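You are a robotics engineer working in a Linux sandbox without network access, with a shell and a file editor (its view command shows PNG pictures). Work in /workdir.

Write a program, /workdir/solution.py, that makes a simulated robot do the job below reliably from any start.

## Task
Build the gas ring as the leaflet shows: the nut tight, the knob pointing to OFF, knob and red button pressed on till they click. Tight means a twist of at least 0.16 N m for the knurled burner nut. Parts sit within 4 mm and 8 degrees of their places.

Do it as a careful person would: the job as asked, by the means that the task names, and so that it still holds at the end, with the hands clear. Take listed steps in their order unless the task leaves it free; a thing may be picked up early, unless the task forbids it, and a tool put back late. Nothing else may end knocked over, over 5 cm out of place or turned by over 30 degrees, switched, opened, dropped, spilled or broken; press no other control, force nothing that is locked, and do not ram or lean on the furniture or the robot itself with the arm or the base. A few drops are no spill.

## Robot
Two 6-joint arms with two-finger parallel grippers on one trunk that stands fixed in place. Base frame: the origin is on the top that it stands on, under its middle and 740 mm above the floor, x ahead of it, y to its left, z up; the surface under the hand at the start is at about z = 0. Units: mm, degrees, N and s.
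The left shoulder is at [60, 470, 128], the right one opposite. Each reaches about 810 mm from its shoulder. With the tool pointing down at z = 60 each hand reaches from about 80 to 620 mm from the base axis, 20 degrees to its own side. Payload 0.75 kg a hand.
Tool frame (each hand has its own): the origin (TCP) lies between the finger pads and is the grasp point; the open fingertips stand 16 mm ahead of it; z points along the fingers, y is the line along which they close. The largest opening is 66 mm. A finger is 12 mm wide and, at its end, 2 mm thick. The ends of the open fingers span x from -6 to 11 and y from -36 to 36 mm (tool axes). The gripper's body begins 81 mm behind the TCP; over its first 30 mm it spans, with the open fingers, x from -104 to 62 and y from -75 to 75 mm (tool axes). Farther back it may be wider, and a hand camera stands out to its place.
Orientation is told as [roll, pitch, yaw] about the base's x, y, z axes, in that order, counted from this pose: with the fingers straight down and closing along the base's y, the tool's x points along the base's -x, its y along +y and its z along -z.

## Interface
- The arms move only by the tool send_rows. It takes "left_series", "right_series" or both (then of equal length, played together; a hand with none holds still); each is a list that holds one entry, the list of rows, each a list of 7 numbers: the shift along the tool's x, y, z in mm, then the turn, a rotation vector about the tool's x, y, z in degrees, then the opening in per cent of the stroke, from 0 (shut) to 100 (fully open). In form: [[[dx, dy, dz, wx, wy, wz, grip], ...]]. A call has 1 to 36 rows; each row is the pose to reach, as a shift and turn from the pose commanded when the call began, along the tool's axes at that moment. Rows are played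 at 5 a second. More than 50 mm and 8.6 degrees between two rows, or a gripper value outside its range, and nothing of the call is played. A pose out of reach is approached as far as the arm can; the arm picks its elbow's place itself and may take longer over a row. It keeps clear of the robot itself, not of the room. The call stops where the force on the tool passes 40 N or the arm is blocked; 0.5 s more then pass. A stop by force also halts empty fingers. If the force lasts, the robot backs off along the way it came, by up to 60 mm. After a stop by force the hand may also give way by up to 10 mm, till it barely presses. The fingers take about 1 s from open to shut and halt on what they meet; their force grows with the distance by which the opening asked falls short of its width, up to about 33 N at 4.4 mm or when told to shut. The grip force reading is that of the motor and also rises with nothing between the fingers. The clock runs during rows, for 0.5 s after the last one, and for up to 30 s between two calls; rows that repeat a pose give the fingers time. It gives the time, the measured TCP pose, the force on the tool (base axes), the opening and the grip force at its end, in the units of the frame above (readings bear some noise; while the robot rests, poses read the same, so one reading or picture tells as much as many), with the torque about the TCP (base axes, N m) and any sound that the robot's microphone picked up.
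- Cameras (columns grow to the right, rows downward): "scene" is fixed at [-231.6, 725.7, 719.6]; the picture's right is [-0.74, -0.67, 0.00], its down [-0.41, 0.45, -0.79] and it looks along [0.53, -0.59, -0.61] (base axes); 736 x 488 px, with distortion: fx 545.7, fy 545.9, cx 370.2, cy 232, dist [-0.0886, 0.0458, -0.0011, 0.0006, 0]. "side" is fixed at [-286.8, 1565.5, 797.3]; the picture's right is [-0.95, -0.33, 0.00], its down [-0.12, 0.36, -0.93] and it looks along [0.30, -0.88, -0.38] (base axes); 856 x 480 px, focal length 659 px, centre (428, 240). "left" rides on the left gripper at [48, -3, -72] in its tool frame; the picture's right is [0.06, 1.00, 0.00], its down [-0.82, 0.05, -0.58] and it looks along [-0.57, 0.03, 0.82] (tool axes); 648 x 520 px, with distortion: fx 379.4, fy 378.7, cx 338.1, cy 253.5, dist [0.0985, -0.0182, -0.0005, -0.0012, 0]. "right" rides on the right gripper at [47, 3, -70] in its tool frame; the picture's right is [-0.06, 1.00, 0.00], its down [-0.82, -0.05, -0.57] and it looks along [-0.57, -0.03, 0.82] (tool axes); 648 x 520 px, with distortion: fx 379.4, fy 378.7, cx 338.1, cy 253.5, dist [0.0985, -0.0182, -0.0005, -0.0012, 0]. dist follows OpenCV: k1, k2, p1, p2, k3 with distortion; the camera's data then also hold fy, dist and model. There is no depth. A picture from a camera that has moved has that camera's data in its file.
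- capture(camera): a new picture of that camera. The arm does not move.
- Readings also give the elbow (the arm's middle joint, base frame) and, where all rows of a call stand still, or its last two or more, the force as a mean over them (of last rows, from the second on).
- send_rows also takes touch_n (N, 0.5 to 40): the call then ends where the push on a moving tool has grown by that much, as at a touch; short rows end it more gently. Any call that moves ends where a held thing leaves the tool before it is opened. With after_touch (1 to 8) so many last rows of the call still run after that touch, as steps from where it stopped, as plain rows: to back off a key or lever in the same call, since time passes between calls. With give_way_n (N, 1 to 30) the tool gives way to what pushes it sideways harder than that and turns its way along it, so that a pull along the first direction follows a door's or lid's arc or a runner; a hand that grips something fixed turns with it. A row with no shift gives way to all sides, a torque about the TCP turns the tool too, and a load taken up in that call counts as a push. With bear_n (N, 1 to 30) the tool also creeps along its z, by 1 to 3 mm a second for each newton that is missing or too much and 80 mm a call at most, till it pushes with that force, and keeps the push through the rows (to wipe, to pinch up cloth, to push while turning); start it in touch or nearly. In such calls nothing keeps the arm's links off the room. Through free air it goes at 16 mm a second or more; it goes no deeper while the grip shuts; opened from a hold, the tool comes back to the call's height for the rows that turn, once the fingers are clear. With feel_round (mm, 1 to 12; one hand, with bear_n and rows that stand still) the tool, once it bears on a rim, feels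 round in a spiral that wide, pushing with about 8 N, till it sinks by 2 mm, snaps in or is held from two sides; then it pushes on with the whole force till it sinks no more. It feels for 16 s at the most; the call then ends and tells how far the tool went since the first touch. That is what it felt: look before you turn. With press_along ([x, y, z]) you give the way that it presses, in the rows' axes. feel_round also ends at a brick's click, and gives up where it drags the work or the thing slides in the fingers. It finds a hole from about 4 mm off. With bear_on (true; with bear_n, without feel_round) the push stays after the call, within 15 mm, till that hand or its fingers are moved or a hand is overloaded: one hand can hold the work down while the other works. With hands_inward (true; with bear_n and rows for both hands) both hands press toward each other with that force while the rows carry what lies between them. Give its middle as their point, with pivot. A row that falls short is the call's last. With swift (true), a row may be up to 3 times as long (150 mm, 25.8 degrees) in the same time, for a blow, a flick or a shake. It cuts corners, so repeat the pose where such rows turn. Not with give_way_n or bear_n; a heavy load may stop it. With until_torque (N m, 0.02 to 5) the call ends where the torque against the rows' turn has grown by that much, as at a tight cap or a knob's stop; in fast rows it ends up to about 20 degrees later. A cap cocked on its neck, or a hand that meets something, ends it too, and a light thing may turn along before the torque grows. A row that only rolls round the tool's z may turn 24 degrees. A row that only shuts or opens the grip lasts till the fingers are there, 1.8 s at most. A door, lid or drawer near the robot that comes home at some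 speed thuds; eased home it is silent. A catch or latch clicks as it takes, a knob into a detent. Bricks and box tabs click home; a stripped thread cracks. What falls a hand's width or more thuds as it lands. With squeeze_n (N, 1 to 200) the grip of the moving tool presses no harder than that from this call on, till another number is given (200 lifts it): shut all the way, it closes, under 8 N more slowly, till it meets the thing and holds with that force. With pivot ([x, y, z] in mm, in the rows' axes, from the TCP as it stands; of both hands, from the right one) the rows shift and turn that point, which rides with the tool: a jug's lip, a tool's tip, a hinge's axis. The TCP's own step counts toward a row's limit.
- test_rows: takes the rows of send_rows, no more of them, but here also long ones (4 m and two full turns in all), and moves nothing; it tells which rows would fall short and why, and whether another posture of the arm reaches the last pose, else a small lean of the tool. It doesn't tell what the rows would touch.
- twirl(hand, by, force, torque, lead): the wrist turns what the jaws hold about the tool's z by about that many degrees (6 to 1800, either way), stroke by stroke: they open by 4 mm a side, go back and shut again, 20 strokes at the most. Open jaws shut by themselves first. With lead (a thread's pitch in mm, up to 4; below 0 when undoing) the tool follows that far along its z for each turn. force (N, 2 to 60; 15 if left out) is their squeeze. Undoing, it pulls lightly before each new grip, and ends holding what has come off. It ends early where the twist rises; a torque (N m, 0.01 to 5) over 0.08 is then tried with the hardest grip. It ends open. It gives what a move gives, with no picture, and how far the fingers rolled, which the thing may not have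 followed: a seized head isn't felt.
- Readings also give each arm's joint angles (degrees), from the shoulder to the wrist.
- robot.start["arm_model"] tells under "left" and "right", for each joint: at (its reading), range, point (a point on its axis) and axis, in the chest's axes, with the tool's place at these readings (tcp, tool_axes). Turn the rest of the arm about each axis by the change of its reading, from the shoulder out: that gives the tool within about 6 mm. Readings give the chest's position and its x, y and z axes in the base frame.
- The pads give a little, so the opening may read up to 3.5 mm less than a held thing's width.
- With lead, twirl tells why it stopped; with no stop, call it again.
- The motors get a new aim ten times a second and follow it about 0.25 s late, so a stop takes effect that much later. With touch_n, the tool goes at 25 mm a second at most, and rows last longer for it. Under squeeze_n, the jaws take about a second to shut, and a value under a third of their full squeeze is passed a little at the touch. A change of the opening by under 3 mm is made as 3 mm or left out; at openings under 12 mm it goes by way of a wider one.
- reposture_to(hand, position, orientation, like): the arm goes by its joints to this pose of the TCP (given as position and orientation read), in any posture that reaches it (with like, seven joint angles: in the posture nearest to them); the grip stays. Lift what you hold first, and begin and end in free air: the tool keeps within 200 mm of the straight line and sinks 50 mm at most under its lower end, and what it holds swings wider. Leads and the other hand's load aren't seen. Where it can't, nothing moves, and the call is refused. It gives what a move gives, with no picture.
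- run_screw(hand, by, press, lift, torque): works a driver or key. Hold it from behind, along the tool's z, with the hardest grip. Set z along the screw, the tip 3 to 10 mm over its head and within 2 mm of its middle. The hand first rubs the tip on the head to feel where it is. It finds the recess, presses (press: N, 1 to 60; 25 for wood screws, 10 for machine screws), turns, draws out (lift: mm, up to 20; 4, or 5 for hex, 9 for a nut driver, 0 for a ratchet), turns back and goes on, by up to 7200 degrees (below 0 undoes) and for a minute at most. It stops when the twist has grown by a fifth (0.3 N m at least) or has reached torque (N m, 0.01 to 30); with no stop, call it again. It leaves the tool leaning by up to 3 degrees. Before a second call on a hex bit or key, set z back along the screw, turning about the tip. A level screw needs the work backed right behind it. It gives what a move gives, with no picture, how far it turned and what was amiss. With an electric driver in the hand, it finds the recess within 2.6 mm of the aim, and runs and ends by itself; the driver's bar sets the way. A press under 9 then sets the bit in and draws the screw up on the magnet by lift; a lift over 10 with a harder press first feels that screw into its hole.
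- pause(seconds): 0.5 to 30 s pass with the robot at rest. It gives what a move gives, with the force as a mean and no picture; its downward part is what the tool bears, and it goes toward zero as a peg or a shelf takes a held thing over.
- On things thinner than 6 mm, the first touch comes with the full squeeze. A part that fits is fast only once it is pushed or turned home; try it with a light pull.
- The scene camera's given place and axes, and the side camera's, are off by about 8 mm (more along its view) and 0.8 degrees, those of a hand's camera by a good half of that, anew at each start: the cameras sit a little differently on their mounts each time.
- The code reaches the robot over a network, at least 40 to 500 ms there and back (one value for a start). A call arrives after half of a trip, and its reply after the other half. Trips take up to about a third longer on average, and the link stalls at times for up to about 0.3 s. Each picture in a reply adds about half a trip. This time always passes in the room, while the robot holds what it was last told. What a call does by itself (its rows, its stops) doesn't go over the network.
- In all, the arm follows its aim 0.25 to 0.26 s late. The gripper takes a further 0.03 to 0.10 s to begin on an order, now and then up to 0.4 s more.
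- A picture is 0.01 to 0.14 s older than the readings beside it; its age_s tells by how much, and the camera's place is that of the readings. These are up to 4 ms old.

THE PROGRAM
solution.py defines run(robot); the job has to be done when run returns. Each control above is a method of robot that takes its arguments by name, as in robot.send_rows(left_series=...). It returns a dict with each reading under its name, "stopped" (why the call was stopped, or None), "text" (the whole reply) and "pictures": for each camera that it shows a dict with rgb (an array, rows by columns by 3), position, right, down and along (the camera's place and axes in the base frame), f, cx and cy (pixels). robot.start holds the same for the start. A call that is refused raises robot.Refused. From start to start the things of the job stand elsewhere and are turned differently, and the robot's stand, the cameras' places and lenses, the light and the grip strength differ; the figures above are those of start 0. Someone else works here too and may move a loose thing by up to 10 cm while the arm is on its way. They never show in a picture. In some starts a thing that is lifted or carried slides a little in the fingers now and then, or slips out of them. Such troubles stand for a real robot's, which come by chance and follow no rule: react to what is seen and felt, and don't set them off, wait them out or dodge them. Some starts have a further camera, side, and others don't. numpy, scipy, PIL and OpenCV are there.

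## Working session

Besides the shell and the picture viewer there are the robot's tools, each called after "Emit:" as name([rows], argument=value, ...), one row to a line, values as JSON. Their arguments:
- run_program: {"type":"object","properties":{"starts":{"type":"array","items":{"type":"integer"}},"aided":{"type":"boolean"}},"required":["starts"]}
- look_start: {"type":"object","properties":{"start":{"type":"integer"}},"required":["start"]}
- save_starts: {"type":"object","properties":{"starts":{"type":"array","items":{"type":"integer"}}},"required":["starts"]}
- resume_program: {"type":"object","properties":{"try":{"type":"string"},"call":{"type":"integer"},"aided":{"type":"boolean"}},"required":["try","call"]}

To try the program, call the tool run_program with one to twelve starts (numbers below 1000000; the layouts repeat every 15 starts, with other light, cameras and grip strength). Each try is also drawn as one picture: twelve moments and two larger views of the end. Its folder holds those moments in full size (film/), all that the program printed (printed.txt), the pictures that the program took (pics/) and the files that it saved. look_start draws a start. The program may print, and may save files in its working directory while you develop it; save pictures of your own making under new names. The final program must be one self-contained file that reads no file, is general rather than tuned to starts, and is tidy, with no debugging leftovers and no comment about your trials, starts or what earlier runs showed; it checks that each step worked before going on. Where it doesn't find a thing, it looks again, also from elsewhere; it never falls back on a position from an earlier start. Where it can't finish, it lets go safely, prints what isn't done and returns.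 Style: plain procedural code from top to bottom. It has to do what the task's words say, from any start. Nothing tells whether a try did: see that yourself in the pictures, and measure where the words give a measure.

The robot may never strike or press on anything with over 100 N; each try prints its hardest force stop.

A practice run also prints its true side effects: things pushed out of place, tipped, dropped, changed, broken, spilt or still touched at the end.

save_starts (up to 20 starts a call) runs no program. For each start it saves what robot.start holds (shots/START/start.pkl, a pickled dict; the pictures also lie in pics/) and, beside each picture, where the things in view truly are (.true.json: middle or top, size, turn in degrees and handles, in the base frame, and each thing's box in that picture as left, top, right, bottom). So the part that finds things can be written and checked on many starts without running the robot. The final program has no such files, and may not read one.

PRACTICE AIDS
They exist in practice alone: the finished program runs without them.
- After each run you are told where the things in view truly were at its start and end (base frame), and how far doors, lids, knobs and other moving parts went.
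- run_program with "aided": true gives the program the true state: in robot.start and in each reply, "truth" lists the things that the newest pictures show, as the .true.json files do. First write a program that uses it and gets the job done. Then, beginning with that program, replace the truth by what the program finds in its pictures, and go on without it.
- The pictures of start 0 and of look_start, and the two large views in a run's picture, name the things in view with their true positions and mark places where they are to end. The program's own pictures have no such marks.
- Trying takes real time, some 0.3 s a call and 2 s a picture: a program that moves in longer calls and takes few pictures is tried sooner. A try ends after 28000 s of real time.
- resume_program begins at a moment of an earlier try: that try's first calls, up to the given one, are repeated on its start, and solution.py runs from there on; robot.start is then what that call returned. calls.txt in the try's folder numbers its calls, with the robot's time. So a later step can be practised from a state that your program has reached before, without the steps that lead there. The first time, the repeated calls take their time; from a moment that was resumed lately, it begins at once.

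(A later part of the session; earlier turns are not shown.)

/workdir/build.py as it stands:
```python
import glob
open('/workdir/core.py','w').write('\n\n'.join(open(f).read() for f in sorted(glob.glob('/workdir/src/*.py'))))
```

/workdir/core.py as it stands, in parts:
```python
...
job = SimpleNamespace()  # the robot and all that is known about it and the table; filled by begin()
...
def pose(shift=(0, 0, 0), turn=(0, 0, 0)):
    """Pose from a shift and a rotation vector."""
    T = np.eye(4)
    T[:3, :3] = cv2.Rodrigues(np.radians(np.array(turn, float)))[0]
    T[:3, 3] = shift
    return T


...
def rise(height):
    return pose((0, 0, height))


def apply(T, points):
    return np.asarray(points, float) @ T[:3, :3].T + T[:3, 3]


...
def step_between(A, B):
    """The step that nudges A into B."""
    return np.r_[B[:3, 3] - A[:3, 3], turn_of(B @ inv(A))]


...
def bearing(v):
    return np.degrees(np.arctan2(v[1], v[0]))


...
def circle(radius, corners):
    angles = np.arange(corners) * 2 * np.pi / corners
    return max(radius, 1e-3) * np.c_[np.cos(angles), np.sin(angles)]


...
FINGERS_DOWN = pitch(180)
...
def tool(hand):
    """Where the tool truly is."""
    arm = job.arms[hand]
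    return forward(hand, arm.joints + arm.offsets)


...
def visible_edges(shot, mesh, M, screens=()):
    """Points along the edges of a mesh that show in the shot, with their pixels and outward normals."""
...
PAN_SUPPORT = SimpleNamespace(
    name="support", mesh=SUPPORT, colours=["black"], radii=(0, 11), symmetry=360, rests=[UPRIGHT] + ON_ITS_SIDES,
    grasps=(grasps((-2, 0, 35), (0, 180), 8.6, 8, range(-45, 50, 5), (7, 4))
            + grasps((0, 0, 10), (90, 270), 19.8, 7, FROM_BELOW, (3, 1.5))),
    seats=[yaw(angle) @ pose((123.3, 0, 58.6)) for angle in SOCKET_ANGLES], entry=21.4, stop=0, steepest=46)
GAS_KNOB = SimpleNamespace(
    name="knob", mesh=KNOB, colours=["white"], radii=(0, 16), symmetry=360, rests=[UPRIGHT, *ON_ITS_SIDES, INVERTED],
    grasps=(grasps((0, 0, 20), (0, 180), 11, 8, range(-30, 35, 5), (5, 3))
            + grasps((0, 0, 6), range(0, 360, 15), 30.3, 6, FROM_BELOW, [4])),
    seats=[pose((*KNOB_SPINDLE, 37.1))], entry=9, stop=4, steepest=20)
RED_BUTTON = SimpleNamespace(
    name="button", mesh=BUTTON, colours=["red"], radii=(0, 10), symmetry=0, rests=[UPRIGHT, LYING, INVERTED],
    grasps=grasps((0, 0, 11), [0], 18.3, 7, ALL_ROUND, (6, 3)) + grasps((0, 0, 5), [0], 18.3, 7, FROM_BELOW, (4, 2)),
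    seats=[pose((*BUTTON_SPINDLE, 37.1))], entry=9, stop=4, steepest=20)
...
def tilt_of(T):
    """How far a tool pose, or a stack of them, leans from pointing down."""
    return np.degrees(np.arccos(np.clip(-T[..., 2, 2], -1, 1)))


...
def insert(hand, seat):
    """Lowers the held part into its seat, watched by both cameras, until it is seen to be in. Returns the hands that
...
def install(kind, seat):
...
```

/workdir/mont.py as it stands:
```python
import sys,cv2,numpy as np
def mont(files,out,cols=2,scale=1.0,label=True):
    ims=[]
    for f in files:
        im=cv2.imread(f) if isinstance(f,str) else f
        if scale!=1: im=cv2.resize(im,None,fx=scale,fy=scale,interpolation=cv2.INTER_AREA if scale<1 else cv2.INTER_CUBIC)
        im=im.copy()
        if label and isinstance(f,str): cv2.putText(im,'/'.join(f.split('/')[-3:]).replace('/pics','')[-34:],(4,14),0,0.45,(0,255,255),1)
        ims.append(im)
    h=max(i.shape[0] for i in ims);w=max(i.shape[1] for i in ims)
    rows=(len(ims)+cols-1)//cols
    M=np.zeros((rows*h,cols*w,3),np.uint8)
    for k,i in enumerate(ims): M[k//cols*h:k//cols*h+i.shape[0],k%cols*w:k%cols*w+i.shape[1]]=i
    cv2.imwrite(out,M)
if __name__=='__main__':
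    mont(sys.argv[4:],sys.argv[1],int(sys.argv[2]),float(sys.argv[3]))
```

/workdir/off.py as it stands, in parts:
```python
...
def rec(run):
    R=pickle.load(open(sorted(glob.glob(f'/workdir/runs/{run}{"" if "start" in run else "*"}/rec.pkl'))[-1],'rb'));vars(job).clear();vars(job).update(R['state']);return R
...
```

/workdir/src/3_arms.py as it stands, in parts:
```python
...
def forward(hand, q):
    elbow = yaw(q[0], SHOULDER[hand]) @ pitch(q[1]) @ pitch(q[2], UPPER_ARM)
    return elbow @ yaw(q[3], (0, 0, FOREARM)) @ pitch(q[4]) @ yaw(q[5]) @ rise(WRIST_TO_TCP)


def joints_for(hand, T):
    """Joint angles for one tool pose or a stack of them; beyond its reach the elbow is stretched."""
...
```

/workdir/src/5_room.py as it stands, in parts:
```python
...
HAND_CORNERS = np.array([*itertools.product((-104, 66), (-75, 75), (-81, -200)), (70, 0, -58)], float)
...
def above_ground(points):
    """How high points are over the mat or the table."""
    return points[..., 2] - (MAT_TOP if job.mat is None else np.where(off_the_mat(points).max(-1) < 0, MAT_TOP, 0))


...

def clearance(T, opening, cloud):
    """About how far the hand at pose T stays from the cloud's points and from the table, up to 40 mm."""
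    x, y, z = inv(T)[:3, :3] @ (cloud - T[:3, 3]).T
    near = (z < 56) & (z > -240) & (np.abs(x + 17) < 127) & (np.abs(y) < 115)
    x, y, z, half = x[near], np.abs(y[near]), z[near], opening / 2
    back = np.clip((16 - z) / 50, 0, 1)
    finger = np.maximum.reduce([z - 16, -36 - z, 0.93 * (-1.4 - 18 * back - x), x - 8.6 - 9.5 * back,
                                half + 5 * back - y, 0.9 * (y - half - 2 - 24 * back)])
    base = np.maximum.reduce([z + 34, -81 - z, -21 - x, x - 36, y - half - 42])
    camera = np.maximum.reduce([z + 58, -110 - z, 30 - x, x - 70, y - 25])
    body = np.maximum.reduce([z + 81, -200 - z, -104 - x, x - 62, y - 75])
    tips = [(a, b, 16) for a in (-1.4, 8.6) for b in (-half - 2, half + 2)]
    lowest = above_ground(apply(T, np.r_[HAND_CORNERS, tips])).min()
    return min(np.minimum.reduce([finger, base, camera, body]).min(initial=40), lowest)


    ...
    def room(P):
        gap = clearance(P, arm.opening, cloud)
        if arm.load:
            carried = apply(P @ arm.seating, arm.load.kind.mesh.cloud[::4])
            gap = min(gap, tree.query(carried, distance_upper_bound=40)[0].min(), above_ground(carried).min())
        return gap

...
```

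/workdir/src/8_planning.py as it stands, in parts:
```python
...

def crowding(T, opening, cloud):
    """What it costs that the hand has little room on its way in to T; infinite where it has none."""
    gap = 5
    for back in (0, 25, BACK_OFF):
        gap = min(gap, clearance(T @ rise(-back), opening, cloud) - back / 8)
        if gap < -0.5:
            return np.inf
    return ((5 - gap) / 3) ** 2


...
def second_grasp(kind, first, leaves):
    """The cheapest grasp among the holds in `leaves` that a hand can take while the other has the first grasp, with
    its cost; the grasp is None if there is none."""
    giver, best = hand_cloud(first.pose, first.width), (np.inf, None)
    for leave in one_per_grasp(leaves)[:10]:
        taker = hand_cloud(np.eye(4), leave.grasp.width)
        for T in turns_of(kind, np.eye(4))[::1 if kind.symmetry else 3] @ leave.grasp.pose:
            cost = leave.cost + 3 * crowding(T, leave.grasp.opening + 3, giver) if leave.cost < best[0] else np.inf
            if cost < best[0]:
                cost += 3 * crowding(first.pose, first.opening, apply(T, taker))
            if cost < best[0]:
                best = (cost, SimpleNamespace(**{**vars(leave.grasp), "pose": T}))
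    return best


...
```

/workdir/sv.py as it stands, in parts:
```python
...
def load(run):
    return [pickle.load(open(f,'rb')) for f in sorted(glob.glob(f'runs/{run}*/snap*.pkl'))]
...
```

```bash
cd /workdir; cat > harness.py <<'E'
"dev only: records what the program sees"
import pickle,time,sys,os,numpy as np,cv2,traceback
import core
from core import job
np.set_printoptions(precision=2,suppress=True,linewidth=200)
class Proxy:
    def __init__(s,robot):
        s.r=robot;s.start=robot.start;s.Refused=robot.Refused;s.calls=0;s.truth={};s.log=[];s.keep(robot.start)
    def keep(s,r):
        t=r.get('truth')
        if t:
            for th in (t if isinstance(t,list) else t.get('things',[])): s.truth.setdefault(th['name'],[]).append((s.calls,th))
    def __getattr__(s,n):
        def f(**kw):
            r=getattr(s.r,n)(**kw);s.calls+=1;s.keep(r)
            if n!='capture':
                known=('stops so far','clock','left_','right_','chest','left joints','right joints')
                ex=[l for l in r['text'].split('\n') if l.strip() and not l.startswith(known)]
                if ex and n!='test_rows': print(f'   [{s.calls} {n}]',' | '.join(ex).replace('; the commanded pose is now the measured one','')[:400])
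                s.log.append((s.calls,n,kw,{k:v for k,v in r.items() if k!='pictures'}))
            else: s.last_capture=r
            return r
        return f
_look=core.look;SH=[]
def look(hand):
    shot=_look(hand);shot.n=len(SH);shot.call=job.robot.calls;r=job.robot.last_capture
    SH.append(dict(hand=hand,lens=shot.lens,joints=shot.joints,width=shot.width,call=shot.call,tag=getattr(job,'tag',''),truth=r.get('truth'),
        tone=np.median(job.arms[hand].tones or [(0.08,0.16,4.7)],axis=0),offsets=job.arms[hand].offsets,mount=job.arms[hand].mount,
        jpg=None,png=cv2.imencode('.png',r['pictures'][hand]['rgb'][...,::-1])[1]))
    return shot
core.look=look
def state(): return {k:v for k,v in vars(job).items() if k not in('robot','debug','shots')}
def finish():
    pickle.dump(dict(shots=SH,state=state(),log=job.robot.log,truth=job.robot.truth),open('rec.pkl','wb'))
def wrap(fn,quiet=False):
    def run(robot):
        t=time.process_time();out=sys.stdout
        if quiet: sys.stdout=open('log.txt','w',buffering=1)
        try: fn(Proxy(robot))
        except Exception: traceback.print_exc(file=sys.stdout);sys.stdout is out or traceback.print_exc(file=out)
        sys.stdout=out
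        print('cpu',round(time.process_time()-t),'calls',job.robot.calls,'shots',len(SH));finish()
    return run
def note(*a,shot=None,mesh=None,M=None,screens=(),tag=None,base=False):
    f=lambda v:(f'{v:.2f}' if isinstance(v,(float,np.floating)) else str(np.round(v,2 if np.abs(v).max(initial=0)<1.01 else 1)) if isinstance(v,np.ndarray) else str(v))
    if a[0] is not None: print(f'[{job.robot.calls}]'+(f'#{shot.n}' if shot else ''),' '.join(' '.join(map(f,a)).split()),flush=True)
    if shot is not None:
        os.makedirs('vis',exist_ok=True);p=f'vis/{shot.n:03d}.jpg'
        im=cv2.imread(p) if os.path.exists(p) else np.ascontiguousarray(shot.image[...,::-1])
        if mesh is not None:
            for x,y in core.visible_edges(shot,mesh,M,screens).pixels: cv2.circle(im,(int(x*16),int(y*16)),8,(255,0,255) if base else (0,255,255),-1,cv2.LINE_AA,4)
        if not base: cv2.putText(im,f'{shot.n} {tag or a[0]}',(3,515),0,0.5,(0,255,255),1)
        cv2.imwrite(p,im,[1,92])
def where(h,G,txt):
    a=job.arms[h];note(txt,core.step_between(G@a.seating,core.tool(h)@a.seating),'F',a.force,'w',a.width)
def tell(part):
    r=job.robot.last_capture.get('truth') or [];W=core.inv(job.mat@core.pose((-307,-20,-8)));c=core.apply(W@part.pose,part.kind.mesh.centre)
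    r=[t for t in r if t['name'].endswith(part.kind.name)]
    if r:
        t=min(r,key=lambda t:core.norm(c-t['centre']));print('      truth',*map(int,t['centre']),'yaw',t['yaw'],'tilt',t['tilt'],'| mine',np.round(c,1),round(core.bearing((W@part.pose)[:3,0]),1),round(180-core.tilt_of(part.pose),1))
core.note=note;core.where=where;core.tell=tell
def checkpoint(name):
    "state that a resumed try can load"
    s=state();s['parts']=[dict(vars(p),kind=p.kind.name) for p in job.parts]
    s['arms']={h:dict(vars(a),load=[p is a.load for p in job.parts].index(True) if a.load else None) for h,a in job.arms.items()}
    pickle.dump(s,open(f'ck_{name}.pkl','wb'));print('checkpoint',name,'call',job.robot.calls)
core.checkpoint=checkpoint
def restore(robot,path):
    s=pickle.load(open('/workdir/runs/'+path+'.pkl','rb'));vars(job).clear();vars(job).update(s);job.robot=robot;K={k.name:k for k in core.KINDS}
    job.parts=[core.SimpleNamespace(**dict(p,kind=K[p['kind']])) for p in s['parts']]
    job.arms={h:core.SimpleNamespace(**dict(a,load=None if a['load'] is None else job.parts[a['load']])) for h,a in s['arms'].items()}
    job.clicks=0
    for p in job.parts:
        if not hasattr(p,'seat'): p.seat=np.eye(4) if p.placed else None
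def true_parts():
    W=lambda p:core.apply(job.mat@core.pose((-307,-20,-8)),p);T={}
    for n,l in job.robot.truth.items():
        for c,t in l:
            if n.endswith(('head','support')): T[(n,tuple(t['centre']))]=t
            else: T[n]=t
    return [(k,W(t['centre']),t) for k in core.KINDS for t in T.values() if t['name'].endswith(k.name)]
E
export OMP_NUM_THREADS=1; python t17.py
```

```text
[0] plan direct right 8.07 35.00
0.21749377250671387
[0] plan direct right 7.13 35.00
0.20892024040222168
[0] plan direct right 0.00 0.00
0.24507927894592285
[0] plan direct right 1.76 5.00
0.24954843521118164
[0] plan direct left 0.22 5.00
0.5092432498931885
[0] plan direct left 0.00 0.00
0.7846524715423584
[0] plan direct left 0.61 10.00
head no second
there is no way to take the head as it lies
there is no way to take the head as it lies
there is no way to take the button as it lies
there is no way to take the button as it lies
there is no way to take the support as it lies
there is no way to take the support as it lies
there is no way to take the support as it lies
there is no way to take the knob as it lies
there is no way to take the knob as it lies
there is no way to take the knob as it lies
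there is no way to take the nut as it lies
there is no way to take the nut as it lies
there is no way to take the cross as it lies
there is no way to take the drip ring as it lies
```

```bash
cd /workdir; python - <<'E'
s=open('src/5_room.py').read()
s=s.replace('''def clearance(T, opening, cloud):
    """About how far the hand at pose T stays from the cloud's points and from the table, up to 40 mm."""''','''def gap_to(T, opening, cloud):
    """About how far the hand at pose T stays from the cloud's points, up to 40 mm."""''')
s=s.replace('''    tips = [(a, b, 16) for a in (-1.4, 8.6) for b in (-half - 2, half + 2)]
    lowest = above_ground(apply(T, np.r_[HAND_CORNERS, tips])).min()
    return min(np.minimum.reduce([finger, base, camera, body]).min(initial=40), lowest)
''','''    return np.minimum.reduce([finger, base, camera, body]).min(initial=40)


def clearance(T, opening, cloud):
    """The same for the cloud and the table."""
    tips = [(x, side * (opening / 2 + 2), 16) for x in (-1.4, 8.6) for side in (-1, 1)]
    return min(gap_to(T, opening, cloud), above_ground(apply(T, np.r_[HAND_CORNERS, tips])).min())
''')
open('src/5_room.py','w').write(s)
s=open('src/8_planning.py').read()
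s=s.replace("def crowding(T, opening, cloud):","def crowding(T, opening, cloud, room=clearance):")
s=s.replace("gap = min(gap, clearance(T @ rise(-back), opening, cloud) - back / 8)","gap = min(gap, room(T @ rise(-back), opening, cloud) - back / 8)")
s=s.replace("crowding(T, leave.grasp.opening + 3, giver)","crowding(T, leave.grasp.opening + 3, giver, gap_to)").replace("apply(T, taker))","apply(T, taker), gap_to)")
open('src/8_planning.py','w').write(s)
E
python build.py; export OMP_NUM_THREADS=1; python t17.py | tail -n +13
```

```text
[0] plan direct left 0.61 10.00
head no second
[0] plan passing left 1.54 10.00
   head 3.0 0.9 1.380191029686058 angle 99.3912858020435 (array([330., 120., 140.]), array([ -37.,    1.,  119.,  -67.,   40., -104.]), array([56., 34., 64., 36., 48., 38.]))
[0] plan passing left 1.16 0.00
   head 2.1 0.8 1.1589974831418572 angle 160.00000000000003 (array([330., 230., 180.]), array([ -13.,    2.,  143., -109.,   77.,  -92.]), array([  60.,   45.,   55.,   73.,   29., -111.]))
[0] plan passing left 0.43 15.00
   button 4.2 0.9 0.0 angle 105.00000000000001 (array([240., 230., 140.]), array([-19., -16., 141., -64.,  65., -64.]), array([ 75.,  45.,  48.,   7.,  37., -99.]))
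[0] plan passing left 0.00 0.00
   button 3.7 0.8 0.0 angle 180.0 (array([330., 120., 220.]), array([ -32.,   -0.,  134., -122.,   61.,  142.]), array([ 50.,  33.,  82., 110.,  54., -31.]))
[0] plan passing left 3.99 0.00
   support 1.4 0.8 3.0031191294335757 angle 90.00000000000003 (array([240., 120., 140.]), array([-40.,   4., 113., -54.,  67.,  75.]), array([ 80.,  24.,  77., -32.,  47., 131.]))
[0] plan passing left 4.09 0.00
   support 1.3 0.8 3.1022747664959143 angle 89.99999999999999 (array([330., 120., 140.]), array([-32.,  13., 101., -52.,  72., -43.]), array([ 65.,  28.,  71.,  11.,  40., -97.]))
[0] plan passing left 3.00 0.00
   support 1.7 0.9 3.0031191294335757 angle 140.0 (array([330., 120., 180.]), array([ -33.,    7.,  136., -127.,   66., -119.]), array([ 52.,  30.,  68.,  45.,  53., 114.]))
[0] plan passing left 0.00 0.00
   knob 2.7 0.8 0.0 angle 90.00000000000003 (array([240., 230., 140.]), array([-33., -26., 139., -44.,  48.,  88.]), array([  74.,   42.,   52.,    7.,   36., -109.]))
[0] plan passing left 0.00 0.00
   knob 2.5 0.8 0.0 angle 89.99999999999999 (array([330., 120., 140.]), array([-34.,  15.,  94., -43.,  76., -65.]), array([ 74.,  30.,  73., -42.,  40., 138.]))
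[0] plan passing left 0.00 0.00
   knob 3.1 0.8 0.0 angle 179.99999999999997 (array([330., 230., 180.]), array([  -9.,    1.,  144., -106.,   79.,  146.]), array([  57.,   53.,   52.,  105.,   45., -111.]))
[0] plan passing left 1.04 0.00
   nut 3.8 0.8 1.0430234700331298 angle 90.0 (array([330., 120., 140.]), array([-34.,  10., 103., -48.,  64.,  74.]), array([  58.,   32.,   70.,   34.,   40., -126.]))
[0] plan passing left 2.15 0.00
   nut 3.1 0.9 1.0422499532062965 angle 170.0 (array([330., 120., 180.]), array([ -33.,    7.,  135., -126.,   66., -129.]), array([  50.,   34.,   81.,   98.,   51., -104.]))
[0] plan passing left 1.20 0.00
   cross 0.7 0.9 1.090534519076986 angle 175.0 (array([330., 120., 220.]), array([ -33.,    1.,  132., -122.,   61.,   47.]), array([ 50.,  32.,  81., 102.,  51.,  70.]))
[0] plan passing left 0.00 0.00
   drip ring 1.1 0.9 0.0 angle 180.0 (array([240., 120., 140.]), array([ -40.,   -7.,  145., -131.,   60.,   40.]), array([ 61.,  25., 101., 126.,  51., 121.]))
```

```bash
cd /workdir; cat > solution.py <<'E'
import sys,os; sys.path.insert(0,'/workdir')
from harness import *
from core import *
def main(robot):
    restore(robot,'022_start2/ck_heads')
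    for s in PAN_SUPPORT.seats: install(PAN_SUPPORT,s)
    checkpoint('supports')
    install(GAS_KNOB,GAS_KNOB.seats[0]);checkpoint('knob')
    install(RED_BUTTON,RED_BUTTON.seats[0])
run=wrap(main,True)
E
```

```text
(no output)
```

Emit:
resume_program(try="022_start2", call=496, aided=true)

```text
start 2: the program ran to its end; ended at 973 s after 90 calls; force stops 0; side effects: none; picture: runs/024_start2/film.png
truly, at the start (base frame, mm): gas ring stand middle [302.0, 20.0, 48.0], turned -90.0 degrees; steel drip ring middle [342.0, 285.0, 21.0], turned -90.0 degrees; burner cross middle [177.0, -168.0, 18.0], turned 68.0 degrees; burner head middle [191.0, -400.0, 17.0], turned -58.0 degrees; burner head middle [262.0, -275.0, 25.0], turned -90.0 degrees; burner head middle [147.0, -286.0, 17.0], turned -8.0 degrees; burner head middle [446.0, -403.0, 17.0], turned -122.0 degrees; pan support middle [388.0, -160.0, 28.0], turned 0.0 degrees; pan support middle [388.0, -218.0, 29.0], turned 0.0 degrees; pan support middle [388.0, -276.0, 29.0], turned 0.0 degrees; pan support middle [388.0, -334.0, 29.0], turned 0.0 degrees; knurled burner nut middle [172.0, 189.0, 16.0], turned 87.0 degrees; gas knob middle [81.0, 304.0, 13.0], turned -20.0 degrees; igniter button middle [189.0, 282.0, 18.0], turned -90.0 degrees; green parts board middle [307.0, 20.0, 14.0], turned -90.0 degrees; gas ring leaflet middle [577.0, 26.0, 133.0], turned -91.0 degrees
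truly, at the end (base frame, mm): gas ring stand middle [301.0, 20.0, 48.0], turned -90.0 degrees; steel drip ring middle [329.0, 22.0, 70.0], turned 19.0 degrees; burner cross middle [329.0, 20.0, 54.0], turned -3.0 degrees; burner head middle [366.0, 18.0, 69.0], turned 56.0 degrees; burner head middle [331.0, 58.0, 69.0], turned 63.0 degrees; burner head middle [291.0, 23.0, 69.0], turned 149.0 degrees; burner head middle [327.0, -18.0, 69.0], turned -35.0 degrees; pan support middle [392.0, 84.0, 86.0], turned 45.0 degrees; pan support middle [388.0, -218.0, 28.0], turned 0.0 degrees; pan support middle [388.0, -276.0, 28.0], turned 0.0 degrees; pan support middle [388.0, -334.0, 28.0], turned 0.0 degrees; knurled burner nut middle [329.0, 20.0, 72.0], turned 138.0 degrees; gas knob middle [81.0, 304.0, 13.0], turned -20.0 degrees; igniter button middle [189.0, 282.0, 18.0], turned -90.0 degrees; green parts board middle [307.0, 20.0, 14.0], turned -90.0 degrees; gas ring leaflet middle [577.0, 26.0, 133.0], turned -91.0 degrees
Traceback (most recent call last):
  File "/workdir/harness.py", line 39, in run
    try: fn(Proxy(robot))
         ~~^^^^^^^^^^^^^^
  File "solution.py", line 6, in main
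    for s in PAN_SUPPORT.seats: install(PAN_SUPPORT,s)
                                ~~~~~~~^^^^^^^^^^^^^^^
  File "/workdir/core.py", line 1556, in install
    pick(part, hold)
    ~~~~^^^^^^^^^^^^
  File "/workdir/core.py", line 1376, in pick
    take_over(hand, part, hold.grasp, close_on(part, hand, hold.grasp, hold.pose, [3, 3, 1.5, 1, 1, 2]))
                                      ~~~~~~~~^^^^^^^^^^^^^^^^^^^^^^^^^^^^^^^^^^^^^^^^^^^^^^^^^^^^^^^^^
  File "/workdir/core.py", line 1340, in close_on
    raise Setback(f"the fingers have not closed on the {kind.name}")
core.Setback: the fingers have not closed on the support
cpu 7 calls 90 shots 22
```

```bash
cd /workdir; cut -c1-230 runs/024_start2/log.txt
```

```text
[6]#0 inspect support [ 426.6 -161.3 9.6] 3.86 0.91 0.32
[6]#1 inspect support [ 426.6 -161.3 9.6] 3.86 0.91 0.32
[6] plan direct right 7.85 38.34
[10]#2 before grip [-0.1 0.32 -0.71 0.01 0.42 -0.15] 0.95 0.64
[13]#3 before grip [ 0.36 0.07 -0.55 0.01 0.03 0.02] 0.95 0.69
[16] grip 8.20 [ 0.91 -0.83 -0.29 0.15 -0.02 -0.06]
[24] sight [4, 5] [ 0.1 -0.1 -0.9 0.4 1.5 0.3] [-0.66 0.58 -0.43] [-2. 1.3 0.8 0.1 0.1 -0.2] [0.94 0.86 0.21 0.83] [249 188 28 156] miss [ 4. -0.5 43.7 0.3 -0.8 -0.3]
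      truth 395 85 132 yaw 45.0 tilt 1 | mine [393.9  84.8 132.6] 44.6 0.8
[30] sight [6, 7] [-0.05 -0.06 0.21 0.29 0.13 0.26] [-0.55 0.64 -0.08] [0.09 0.63 0.89 0.01 0.02 0.11] [0.94 0.86 0.18 0.73] [249 184 22 183] miss [ 0.5 -0.8 32.1 0.4 -0. -0.2]
      truth 391 85 121 yaw 45.0 tilt 0 | mine [390.7  85.1 121.4] 44.7 0.4
[37] over [ 0.4 0.1 28.8 0.1 -0.1 0. ] F [ 3. 4.7 -2. ] w 8.20
[38] mouth [-0.5 -2.1 18. -0.4 -0.1 -0. ] F [5.9 9.4 1.8] w 8.20
[39] down [ 0.7 -2.2 13.6 0. -0.7 0. ] F [5.5 9.4 0.7] w 8.20
[41] sight [8, 9] [ 0.16 0.03 -0.58 -0.21 -0.01 -0.3 ] [-0.59 0.16 -0. ] [ 1.7 -2.6 0.3 0.1 -0. -0.2] [0.92 0.92 0.55 0.84] [249 131 22 126] miss [-1. 0.1 14.8 -0.3 -0.9 0.3]
      truth 391 84 103 yaw 45.0 tilt 1 | mine [390.8  83.5 103.4] 45.2 0.9
[44] sight [10, 11] [ 0.1 0.2 0.2 -0.3 3.6 0. ] [-0.37 0.44 0.01] [ 0.24 0.3 0.5 0.12 -0.01 0.27] [0.91 0.89 0.47 0.77] [253 169 19 138] miss [-1.1 -1. 25.8 1.1 -3.2 -0.2]
      truth 390 83 112 yaw 45.0 tilt 3 | mine [389.9  82.3 113.1] 45.0 3.4
[50] sight [12, 13] [-0.03 -0.14 0.03 0.44 0.12 0.02] [-0.74 0.22 -0.31] [-1.1 0.7 0.3 0.1 -0. 0.1] [0.93 0.84 0.09 0.73] [260 174 22 157] miss [ 1.7 0.8 32.6 0.6 -0.1 0.1]
      truth 394 85 121 yaw 45.0 tilt 1 | mine [392.8  85.  121.2] 45.2 0.7
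[56] over [ 0.4 0.2 23.2 0.1 -0.1 0.1] F [-4.5 -7.7 -2.2] w 8.20
[57] mouth [ 1. 0.9 19.4 0.3 -0.2 0.1] F [4.6 8.4 0.7] w 8.20
   [58 send_rows] the right tool went since the first touch: [-0.1, -1.3, -19.1] | stopped in row 2 (right hand): it sank and bears again, or is held from two sides
[58] felt [ 1.6 0.7 0.5 1.7 -1.4 -0.4] F [-4.1 -8.7 -4.1] w 8.20
[60] sight [14, 15] [-0.2 0.1 -0.3 -0.3 -3.1 -0.1] [-0.57 0.25 -0.05] [ 0.7 -0.56 0.38 0.11 0. -0.22] [0.94 0.93 0.56 0.8 ] [249 107 36 128] miss [-0.42 -0.49 0.56 -0.74 0.61 -0.31]
      truth 392 84 90 yaw 45.0 tilt 1 | mine [391.5  84.   90. ] 44.6 0.9
[66] sight [16, 17] [-3.4 0.6 3.3 -0.2 4.3 -0.6] [-0.42 -0.37 -0.4 ] [-0.78 -0.94 -0.37 0.22 0.01 0.05] [0.87 0.92 0.6 0.66] [274 175 200 156] miss [ 1.2 0.2 -0.8 1.7 -2.8 0. ]
      truth 392 84 86 yaw 45.0 tilt 4 | mine [391.2  82.8  85.4] 45.1 3.4
[75]#18 inspect support [ 426.3 -219.4 9.5] 4.03 0.91 0.37
[75]#19 inspect support [ 426.3 -219.4 9.5] 4.03 0.91 0.37
[75] plan direct right 6.36 38.64
[80]#20 before grip [-0.02 0.25 -0.56 -0.02 0.21 -0.05] 0.87 0.63
[83]#21 before grip [ 0.12 0.12 -0.4 -0.03 0.17 0.05] 0.96 0.69
[86] grip 66.00 [ 2.3 1.8 8. 1. -0.8 -0.2]
Traceback (most recent call last):
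  File "/workdir/harness.py", line 39, in run
    try: fn(Proxy(robot))
         ~~^^^^^^^^^^^^^^
  File "solution.py", line 6, in main
    for s in PAN_SUPPORT.seats: install(PAN_SUPPORT,s)
                                ~~~~~~~^^^^^^^^^^^^^^^
  File "/workdir/core.py", line 1556, in install
    pick(part, hold)
    ~~~~^^^^^^^^^^^^
  File "/workdir/core.py", line 1376, in pick
    take_over(hand, part, hold.grasp, close_on(part, hand, hold.grasp, hold.pose, [3, 3, 1.5, 1, 1, 2]))
                                      ~~~~~~~~^^^^^^^^^^^^^^^^^^^^^^^^^^^^^^^^^^^^^^^^^^^^^^^^^^^^^^^^^
  File "/workdir/core.py", line 1340, in close_on
    raise Setback(f"the fingers have not closed on the {kind.name}")
core.Setback: the fingers have not closed on the support
```

```bash
cd /workdir; cat > lag.py <<'E'
import sys,pickle
from off import *
import harness
run,ck,hand,a,b=sys.argv[1:6];R=rec(run);st=pickle.load(open(f'runs/{ck}.pkl','rb'));C=forward(hand,st['arms'][hand]['command']);prev=None;pc=None
for c,n,kw,r in R['log']:
    if n!='send_rows' or hand+'_series' not in kw: continue
    rows=kw[hand+'_series'][0];row=rows[-1];C=C@pose(row[:3],row[3:6])
    T=pose(r[hand+'_position']);T[:3,:3]=Rotation.from_euler('xyz',r[hand+'_orientation'],degrees=True).as_matrix();T=T@FINGERS_DOWN
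    q=joints_for(hand,T);qc=joints_for(hand,C)
    if int(a)<=c<=int(b) and prev is not None: print(c,len(rows),'q',q[:3].round(0),'dcmd',(qc-pc)[[0,1,2,4]],'dq',(q-prev)[[0,1,2,4]],'lag',(qc-q)[[0,1,2,4]],'F',r[hand+'_wrist_force'])
    if r['stopped'] or 'bear_n' in kw: C=T;qc=q
    prev=q;pc=qc
E
python lag.py 024 022_start2/ck_heads right 8 90
```

```text
8 18 q [ 55.   8. 107.] dcmd [  3.99   0.76   9.91 -12.78] dq [  4.01   0.71   9.11 -12.62] lag [-0.02  0.46  0.41 -0.22] F [1.2, -0.1, 1.8]
9 18 q [ 59.   8. 114.] dcmd [  3.44   0.64   7.71 -10.77] dq [  3.43   0.66   7.63 -10.64] lag [-0.01  0.44  0.49 -0.35] F [0.3, -0.6, 0.7]
11 9 q [ 55.  14. 113.] dcmd [-3.48  5.76 -2.42 -4.73] dq [-3.26  5.7  -1.7  -4.72] lag [-0.23  0.5  -0.24 -0.36] F [-3.6, -3.2, 0.7]
12 3 q [ 55.  15. 112.] dcmd [-0.27  0.64 -0.08 -0.46] dq [-0.31  0.69 -0.05 -0.56] lag [-0.19  0.44 -0.27 -0.27] F [-3.3, -2.7, 1.2]
14 6 q [ 54.  17. 112.] dcmd [-1.34  2.78 -0.89 -2.  ] dq [-1.38  2.86 -0.79 -2.12] lag [-0.14  0.36 -0.36 -0.14] F [-2.5, -3.7, 1.0]
15 3 q [ 53.  18. 112.] dcmd [-0.28  0.61 -0.22 -0.41] dq [-0.28  0.47 -0.18 -0.34] lag [-0.15  0.5  -0.41 -0.21] F [-3.2, -3.0, 0.9]
16 3 q [ 53.  18. 111.] dcmd [-0. -0.  0.  0.] dq [-0.15  0.04 -0.03 -0.17] lag [-0.01  0.47 -0.37 -0.04] F [-3.0, -4.1, 1.2]
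17 8 q [ 53.  15. 110.] dcmd [ 0.09 -5.5  -1.03  2.74] dq [ 0.01 -3.23 -1.1   2.79] lag [ 0.07 -1.8  -0.3  -0.09] F [0.7, 0.1, -3.7]
18 6 q [ 53.  11. 108.] dcmd [-0.   -3.16 -2.3   3.75] dq [ 0.06 -3.25 -2.34  3.84] lag [ 0.01 -1.71 -0.26 -0.17] F [0.3, -0.4, -4.2]
20 17 q [62. 50. 33.] dcmd [  8.3   39.11 -73.37  20.84] dq [  8.33  38.55 -75.51  22.1 ] lag [-0.01 -1.15  1.88 -1.44] F [-4.6, -9.9, -2.7]
25 5 q [62. 50. 36.] dcmd [ 0.17 -2.26  3.19 -1.74] dq [ 0.12 -0.23  3.72 -2.38] lag [ 0.04 -3.18  1.34 -0.79] F [7.0, 11.2, 0.3]
26 4 q [62. 50. 35.] dcmd [ 0.03 -0.07 -1.4   0.74] dq [ 0.05  0.01 -1.03  0.95] lag [ 0.02 -3.26  0.97 -1.  ] F [0.0, -0.5, -4.2]
27 3 q [62. 50. 35.] dcmd [-0.02 -0.05 -0.04 -0.41] dq [-0.   -0.1  -0.47 -0.15] lag [ 0.   -3.22  1.4  -1.26] F [1.9, 2.4, -1.5]
28 3 q [62. 50. 35.] dcmd [-0.02  0.03  0.84 -0.06] dq [-0.   -0.09  0.47 -0.14] lag [-0.01 -3.1   1.77 -1.18] F [4.4, 8.4, -0.7]
31 4 q [62. 50. 37.] dcmd [ 0.15  2.84  0.54 -0.66] dq [ 0.13 -0.09  1.39 -1.26] lag [ 0.01 -0.17  0.93 -0.59] F [1.2, 2.1, 1.8]
32 3 q [62. 50. 35.] dcmd [-0.02  0.35 -1.14  0.68] dq [ 0.02  0.86 -1.18  1.09] lag [-0.03 -0.68  0.97 -0.99] F [-5.7, -10.6, -3.2]
33 3 q [62. 50. 35.] dcmd [-0.24 -2.89  0.69 -0.62] dq [-0.15 -0.08 -0.01 -0.26] lag [-0.11 -3.49  1.68 -1.36] F [4.1, 7.9, -1.5]
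34 3 q [62. 50. 37.] dcmd [ 0.27 -0.17  0.43 -0.32] dq [ 0.04 -0.73  1.36 -1.34] lag [ 0.12 -2.93  0.74 -0.33] F [5.9, 11.9, 0.2]
35 3 q [62. 50. 36.] dcmd [ 0.05  3.14 -1.54  1.37] dq [-0.    0.09 -0.61  1.05] lag [ 0.17  0.12 -0.18 -0.01] F [-2.6, -4.4, -2.0]
36 3 q [62. 50. 36.] dcmd [ 0.05  0.26 -0.16 -0.03] dq [ 0.02  0.48 -0.2   0.03] lag [ 0.19 -0.09 -0.14 -0.08] F [-5.3, -10.7, -3.6]
37 3 q [62. 50. 35.] dcmd [ 0.03 -3.01 -0.06 -0.01] dq [ 0.03  0.08 -1.33  0.9 ] lag [ 0.19 -3.19  1.12 -0.99] F [3.0, 4.7, -2.0]
38 7 q [62. 49. 38.] dcmd [ 0.02 -0.28  3.92 -2.24] dq [ 0.07 -0.75  3.37 -2.17] lag [ 0.14 -2.72  1.67 -1.06] F [5.9, 9.4, 1.8]
39 9 q [62. 49. 41.] dcmd [-0.   -0.45  3.73 -2.92] dq [-0.02 -0.83  2.68 -2.48] lag [ 0.17 -2.34  2.72 -1.5 ] F [5.5, 9.4, 0.7]
42 6 q [62. 49. 37.] dcmd [ 0.    2.67 -6.5   5.53] dq [ 0.1   0.73 -3.94  4.22] lag [ 0.07 -0.4   0.16 -0.2 ] F [-3.5, -8.1, -3.0]
45 4 q [61. 59. 17.] dcmd [ -1.01   7.95 -16.32  11.68] dq [ -0.73   9.32 -19.37  13.51] lag [-0.21 -1.77  3.21 -2.03] F [-3.9, -6.2, -1.4]
46 4 q [61. 59. 15.] dcmd [-0.11 -3.64  1.71 -1.45] dq [-0.09  0.72 -2.11  0.48] lag [-0.24 -6.12  7.03 -3.95] F [2.4, 4.6, -1.7]
47 3 q [61. 56. 23.] dcmd [-0.06 -0.9   2.15 -1.21] dq [-0.15 -3.8   7.67 -4.14] lag [-0.14 -3.23  1.52 -1.02] F [4.0, 8.0, -0.9]
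48 3 q [61. 58. 17.] dcmd [ 0.28  3.99 -3.97  1.79] dq [ 0.13  2.56 -5.55  2.62] lag [ 0.   -1.8   3.11 -1.85] F [-3.3, -5.5, -2.2]
51 4 q [61. 57. 20.] dcmd [ 0.22 -3.57  4.14 -2.05] dq [ 0.18 -1.    3.09 -1.33] lag [ 0.05 -4.36  4.15 -2.58] F [0.4, -0.2, -3.1]
52 3 q [61. 57. 23.] dcmd [ 0.03 -0.23  1.04 -0.82] dq [ 0.01 -0.63  2.27 -1.66] lag [ 0.07 -3.96  2.91 -1.74] F [5.4, 10.5, 0.5]
53 3 q [61. 57. 21.] dcmd [ 0.02  3.12 -1.74  0.71] dq [ 0.02  0.32 -1.6   0.61] lag [ 0.08 -1.16  2.78 -1.65] F [1.7, 1.0, 0.0]
54 3 q [61. 56. 23.] dcmd [ 0.   -3.17  1.66 -0.45] dq [ 0.02 -0.85  2.33 -0.57] lag [ 0.06 -3.48  2.11 -1.52] F [4.9, 10.4, -0.2]
55 3 q [61. 56. 23.] dcmd [-0.01  3.1  -1.89  0.56] dq [-0.01  0.06 -0.26 -0.43] lag [ 0.06 -0.44  0.49 -0.53] F [-5.0, -8.9, -2.7]
56 3 q [61. 56. 23.] dcmd [-0.    0.12 -0.36  0.35] dq [-0.02  0.12 -0.21  0.17] lag [ 0.08 -0.44  0.33 -0.35] F [-4.5, -7.7, -2.2]
57 5 q [61. 56. 25.] dcmd [ 0.01 -3.69  4.06 -2.49] dq [-0.03 -0.56  1.93 -1.57] lag [ 0.12 -3.57  2.46 -1.28] F [4.6, 8.4, 0.7]
58 2 q [62. 51. 38.] dcmd [-0.  0. -0.  0.] dq [ 0.15 -4.49 12.94 -9.97] lag [ -0.02   0.92 -10.47   8.69] F [-4.1, -8.7, -4.1]
61 3 q [62. 51. 38.] dcmd [ 0. -0.  0. -0.] dq [ 0.   -0.   -0.29  0.51] lag [-0.    0.    0.29 -0.51] F [-3.3, -9.1, -1.8]
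62 7 q [62. 46. 42.] dcmd [ 0.43 -6.9   3.46  1.59] dq [ 0.37 -5.59  4.27  0.19] lag [ 0.06 -1.3  -0.52  0.89] F [5.9, 9.8, 1.2]
63 5 q [62. 39. 47.] dcmd [ 0.66 -6.38  5.17  1.31] dq [ 0.56 -6.66  5.53  1.17] lag [ 0.17 -1.02 -0.88  1.03] F [4.2, 8.6, 1.0]
64 3 q [62. 39. 47.] dcmd [0. 0. 0. 0.] dq [ 0.03 -0.07  0.05  0.28] lag [ 0.13 -0.95 -0.94  0.75] F [3.4, 6.4, 0.5]
70 18 q [42. 14. 83.] dcmd [-20.58 -24.7   36.32   2.24] dq [-20.63 -24.67  35.63   1.84] lag [ 0.19 -0.98 -0.24  1.16] F [4.5, 4.6, 0.4]
71 14 q [ 29.  -1. 105.] dcmd [-12.27 -14.6   21.9    1.16] dq [-12.53 -14.85  21.97   1.52] lag [ 0.45 -0.73 -0.31  0.79] F [3.9, 2.7, 0.9]
74 16 q [ 46.   1. 106.] dcmd [16.85  3.47  0.29 -0.1 ] dq [16.78  1.6   0.56 -0.52] lag [ 0.53  1.14 -0.59  1.22] F [-0.5, -0.6, -0.3]
77 18 q [ 50.   1. 115.] dcmd [  3.68  -0.15   9.76 -13.94] dq [  4.03   0.11   9.44 -13.71] lag [ 0.18  0.88 -0.27  0.98] F [0.5, 1.5, 1.9]
78 18 q [ 53.   1. 124.] dcmd [  3.46  -0.14   9.11 -12.69] dq [  3.32   0.03   8.95 -12.64] lag [ 0.31  0.71 -0.11  0.94] F [0.1, 1.0, 2.6]
79 1 q [ 53.   1. 124.] dcmd [-0. -0.  0.  0.] dq [-0.01 -0.01  0.02 -0.01] lag [ 0.32  0.73 -0.12  0.95] F [1.2, 1.0, 1.4]
81 9 q [ 50.   8. 123.] dcmd [-3.7   6.76 -1.75 -5.32] dq [-3.38  6.61 -0.98 -5.32] lag [ 0.    0.88 -0.89  0.95] F [-2.8, -2.5, 0.8]
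82 3 q [ 50.   8. 123.] dcmd [-0.42  0.25  0.   -0.47] dq [-0.38  0.2  -0.02 -0.34] lag [-0.04  0.93 -0.87  0.82] F [-3.7, -2.9, 0.5]
84 6 q [ 48.  11. 122.] dcmd [-1.54  3.06 -1.06 -2.24] dq [-1.58  3.04 -1.12 -2.23] lag [-0.01  0.95 -0.8   0.81] F [-3.6, -3.2, 1.0]
85 3 q [ 48.  12. 122.] dcmd [-0.3   0.68 -0.22 -0.43] dq [-0.27  0.91 -0.33 -0.47] lag [-0.03  0.73 -0.7   0.85] F [-3.6, -2.5, 1.9]
86 3 q [ 48.  11. 122.] dcmd [ 0.   -2.92  0.89 -0.08] dq [-0.08 -1.11 -0.04 -0.04] lag [ 0.04 -1.08  0.22  0.82] F [3.0, 4.2, -2.3]
87 3 q [ 48.  11. 122.] dcmd [-0. -0.  0.  0.] dq [0. 0. 0. 0.] lag [ 0.04 -1.08  0.22  0.82] F [2.4, 3.2, -2.2]
88 7 q [ 50.   6. 123.] dcmd [ 2.15 -4.54  1.13  3.09] dq [ 1.9  -4.56  1.04  2.96] lag [ 0.29 -1.06  0.32  0.94] F [3.4, 3.5, -2.5]
89 5 q [ 53.  -1. 124.] dcmd [ 3.38 -6.45  1.13  5.44] dq [ 3.32 -6.93  1.71  4.89] lag [ 0.35 -0.58 -0.26  1.49] F [3.2, 3.3, -1.4]
90 3 q [ 53.  -1. 124.] dcmd [0. 0. 0. 0.] dq [ 0.11 -0.01  0.04  0.04] lag [ 0.24 -0.56 -0.31  1.45] F [-0.1, -1.0, 0.1]
```

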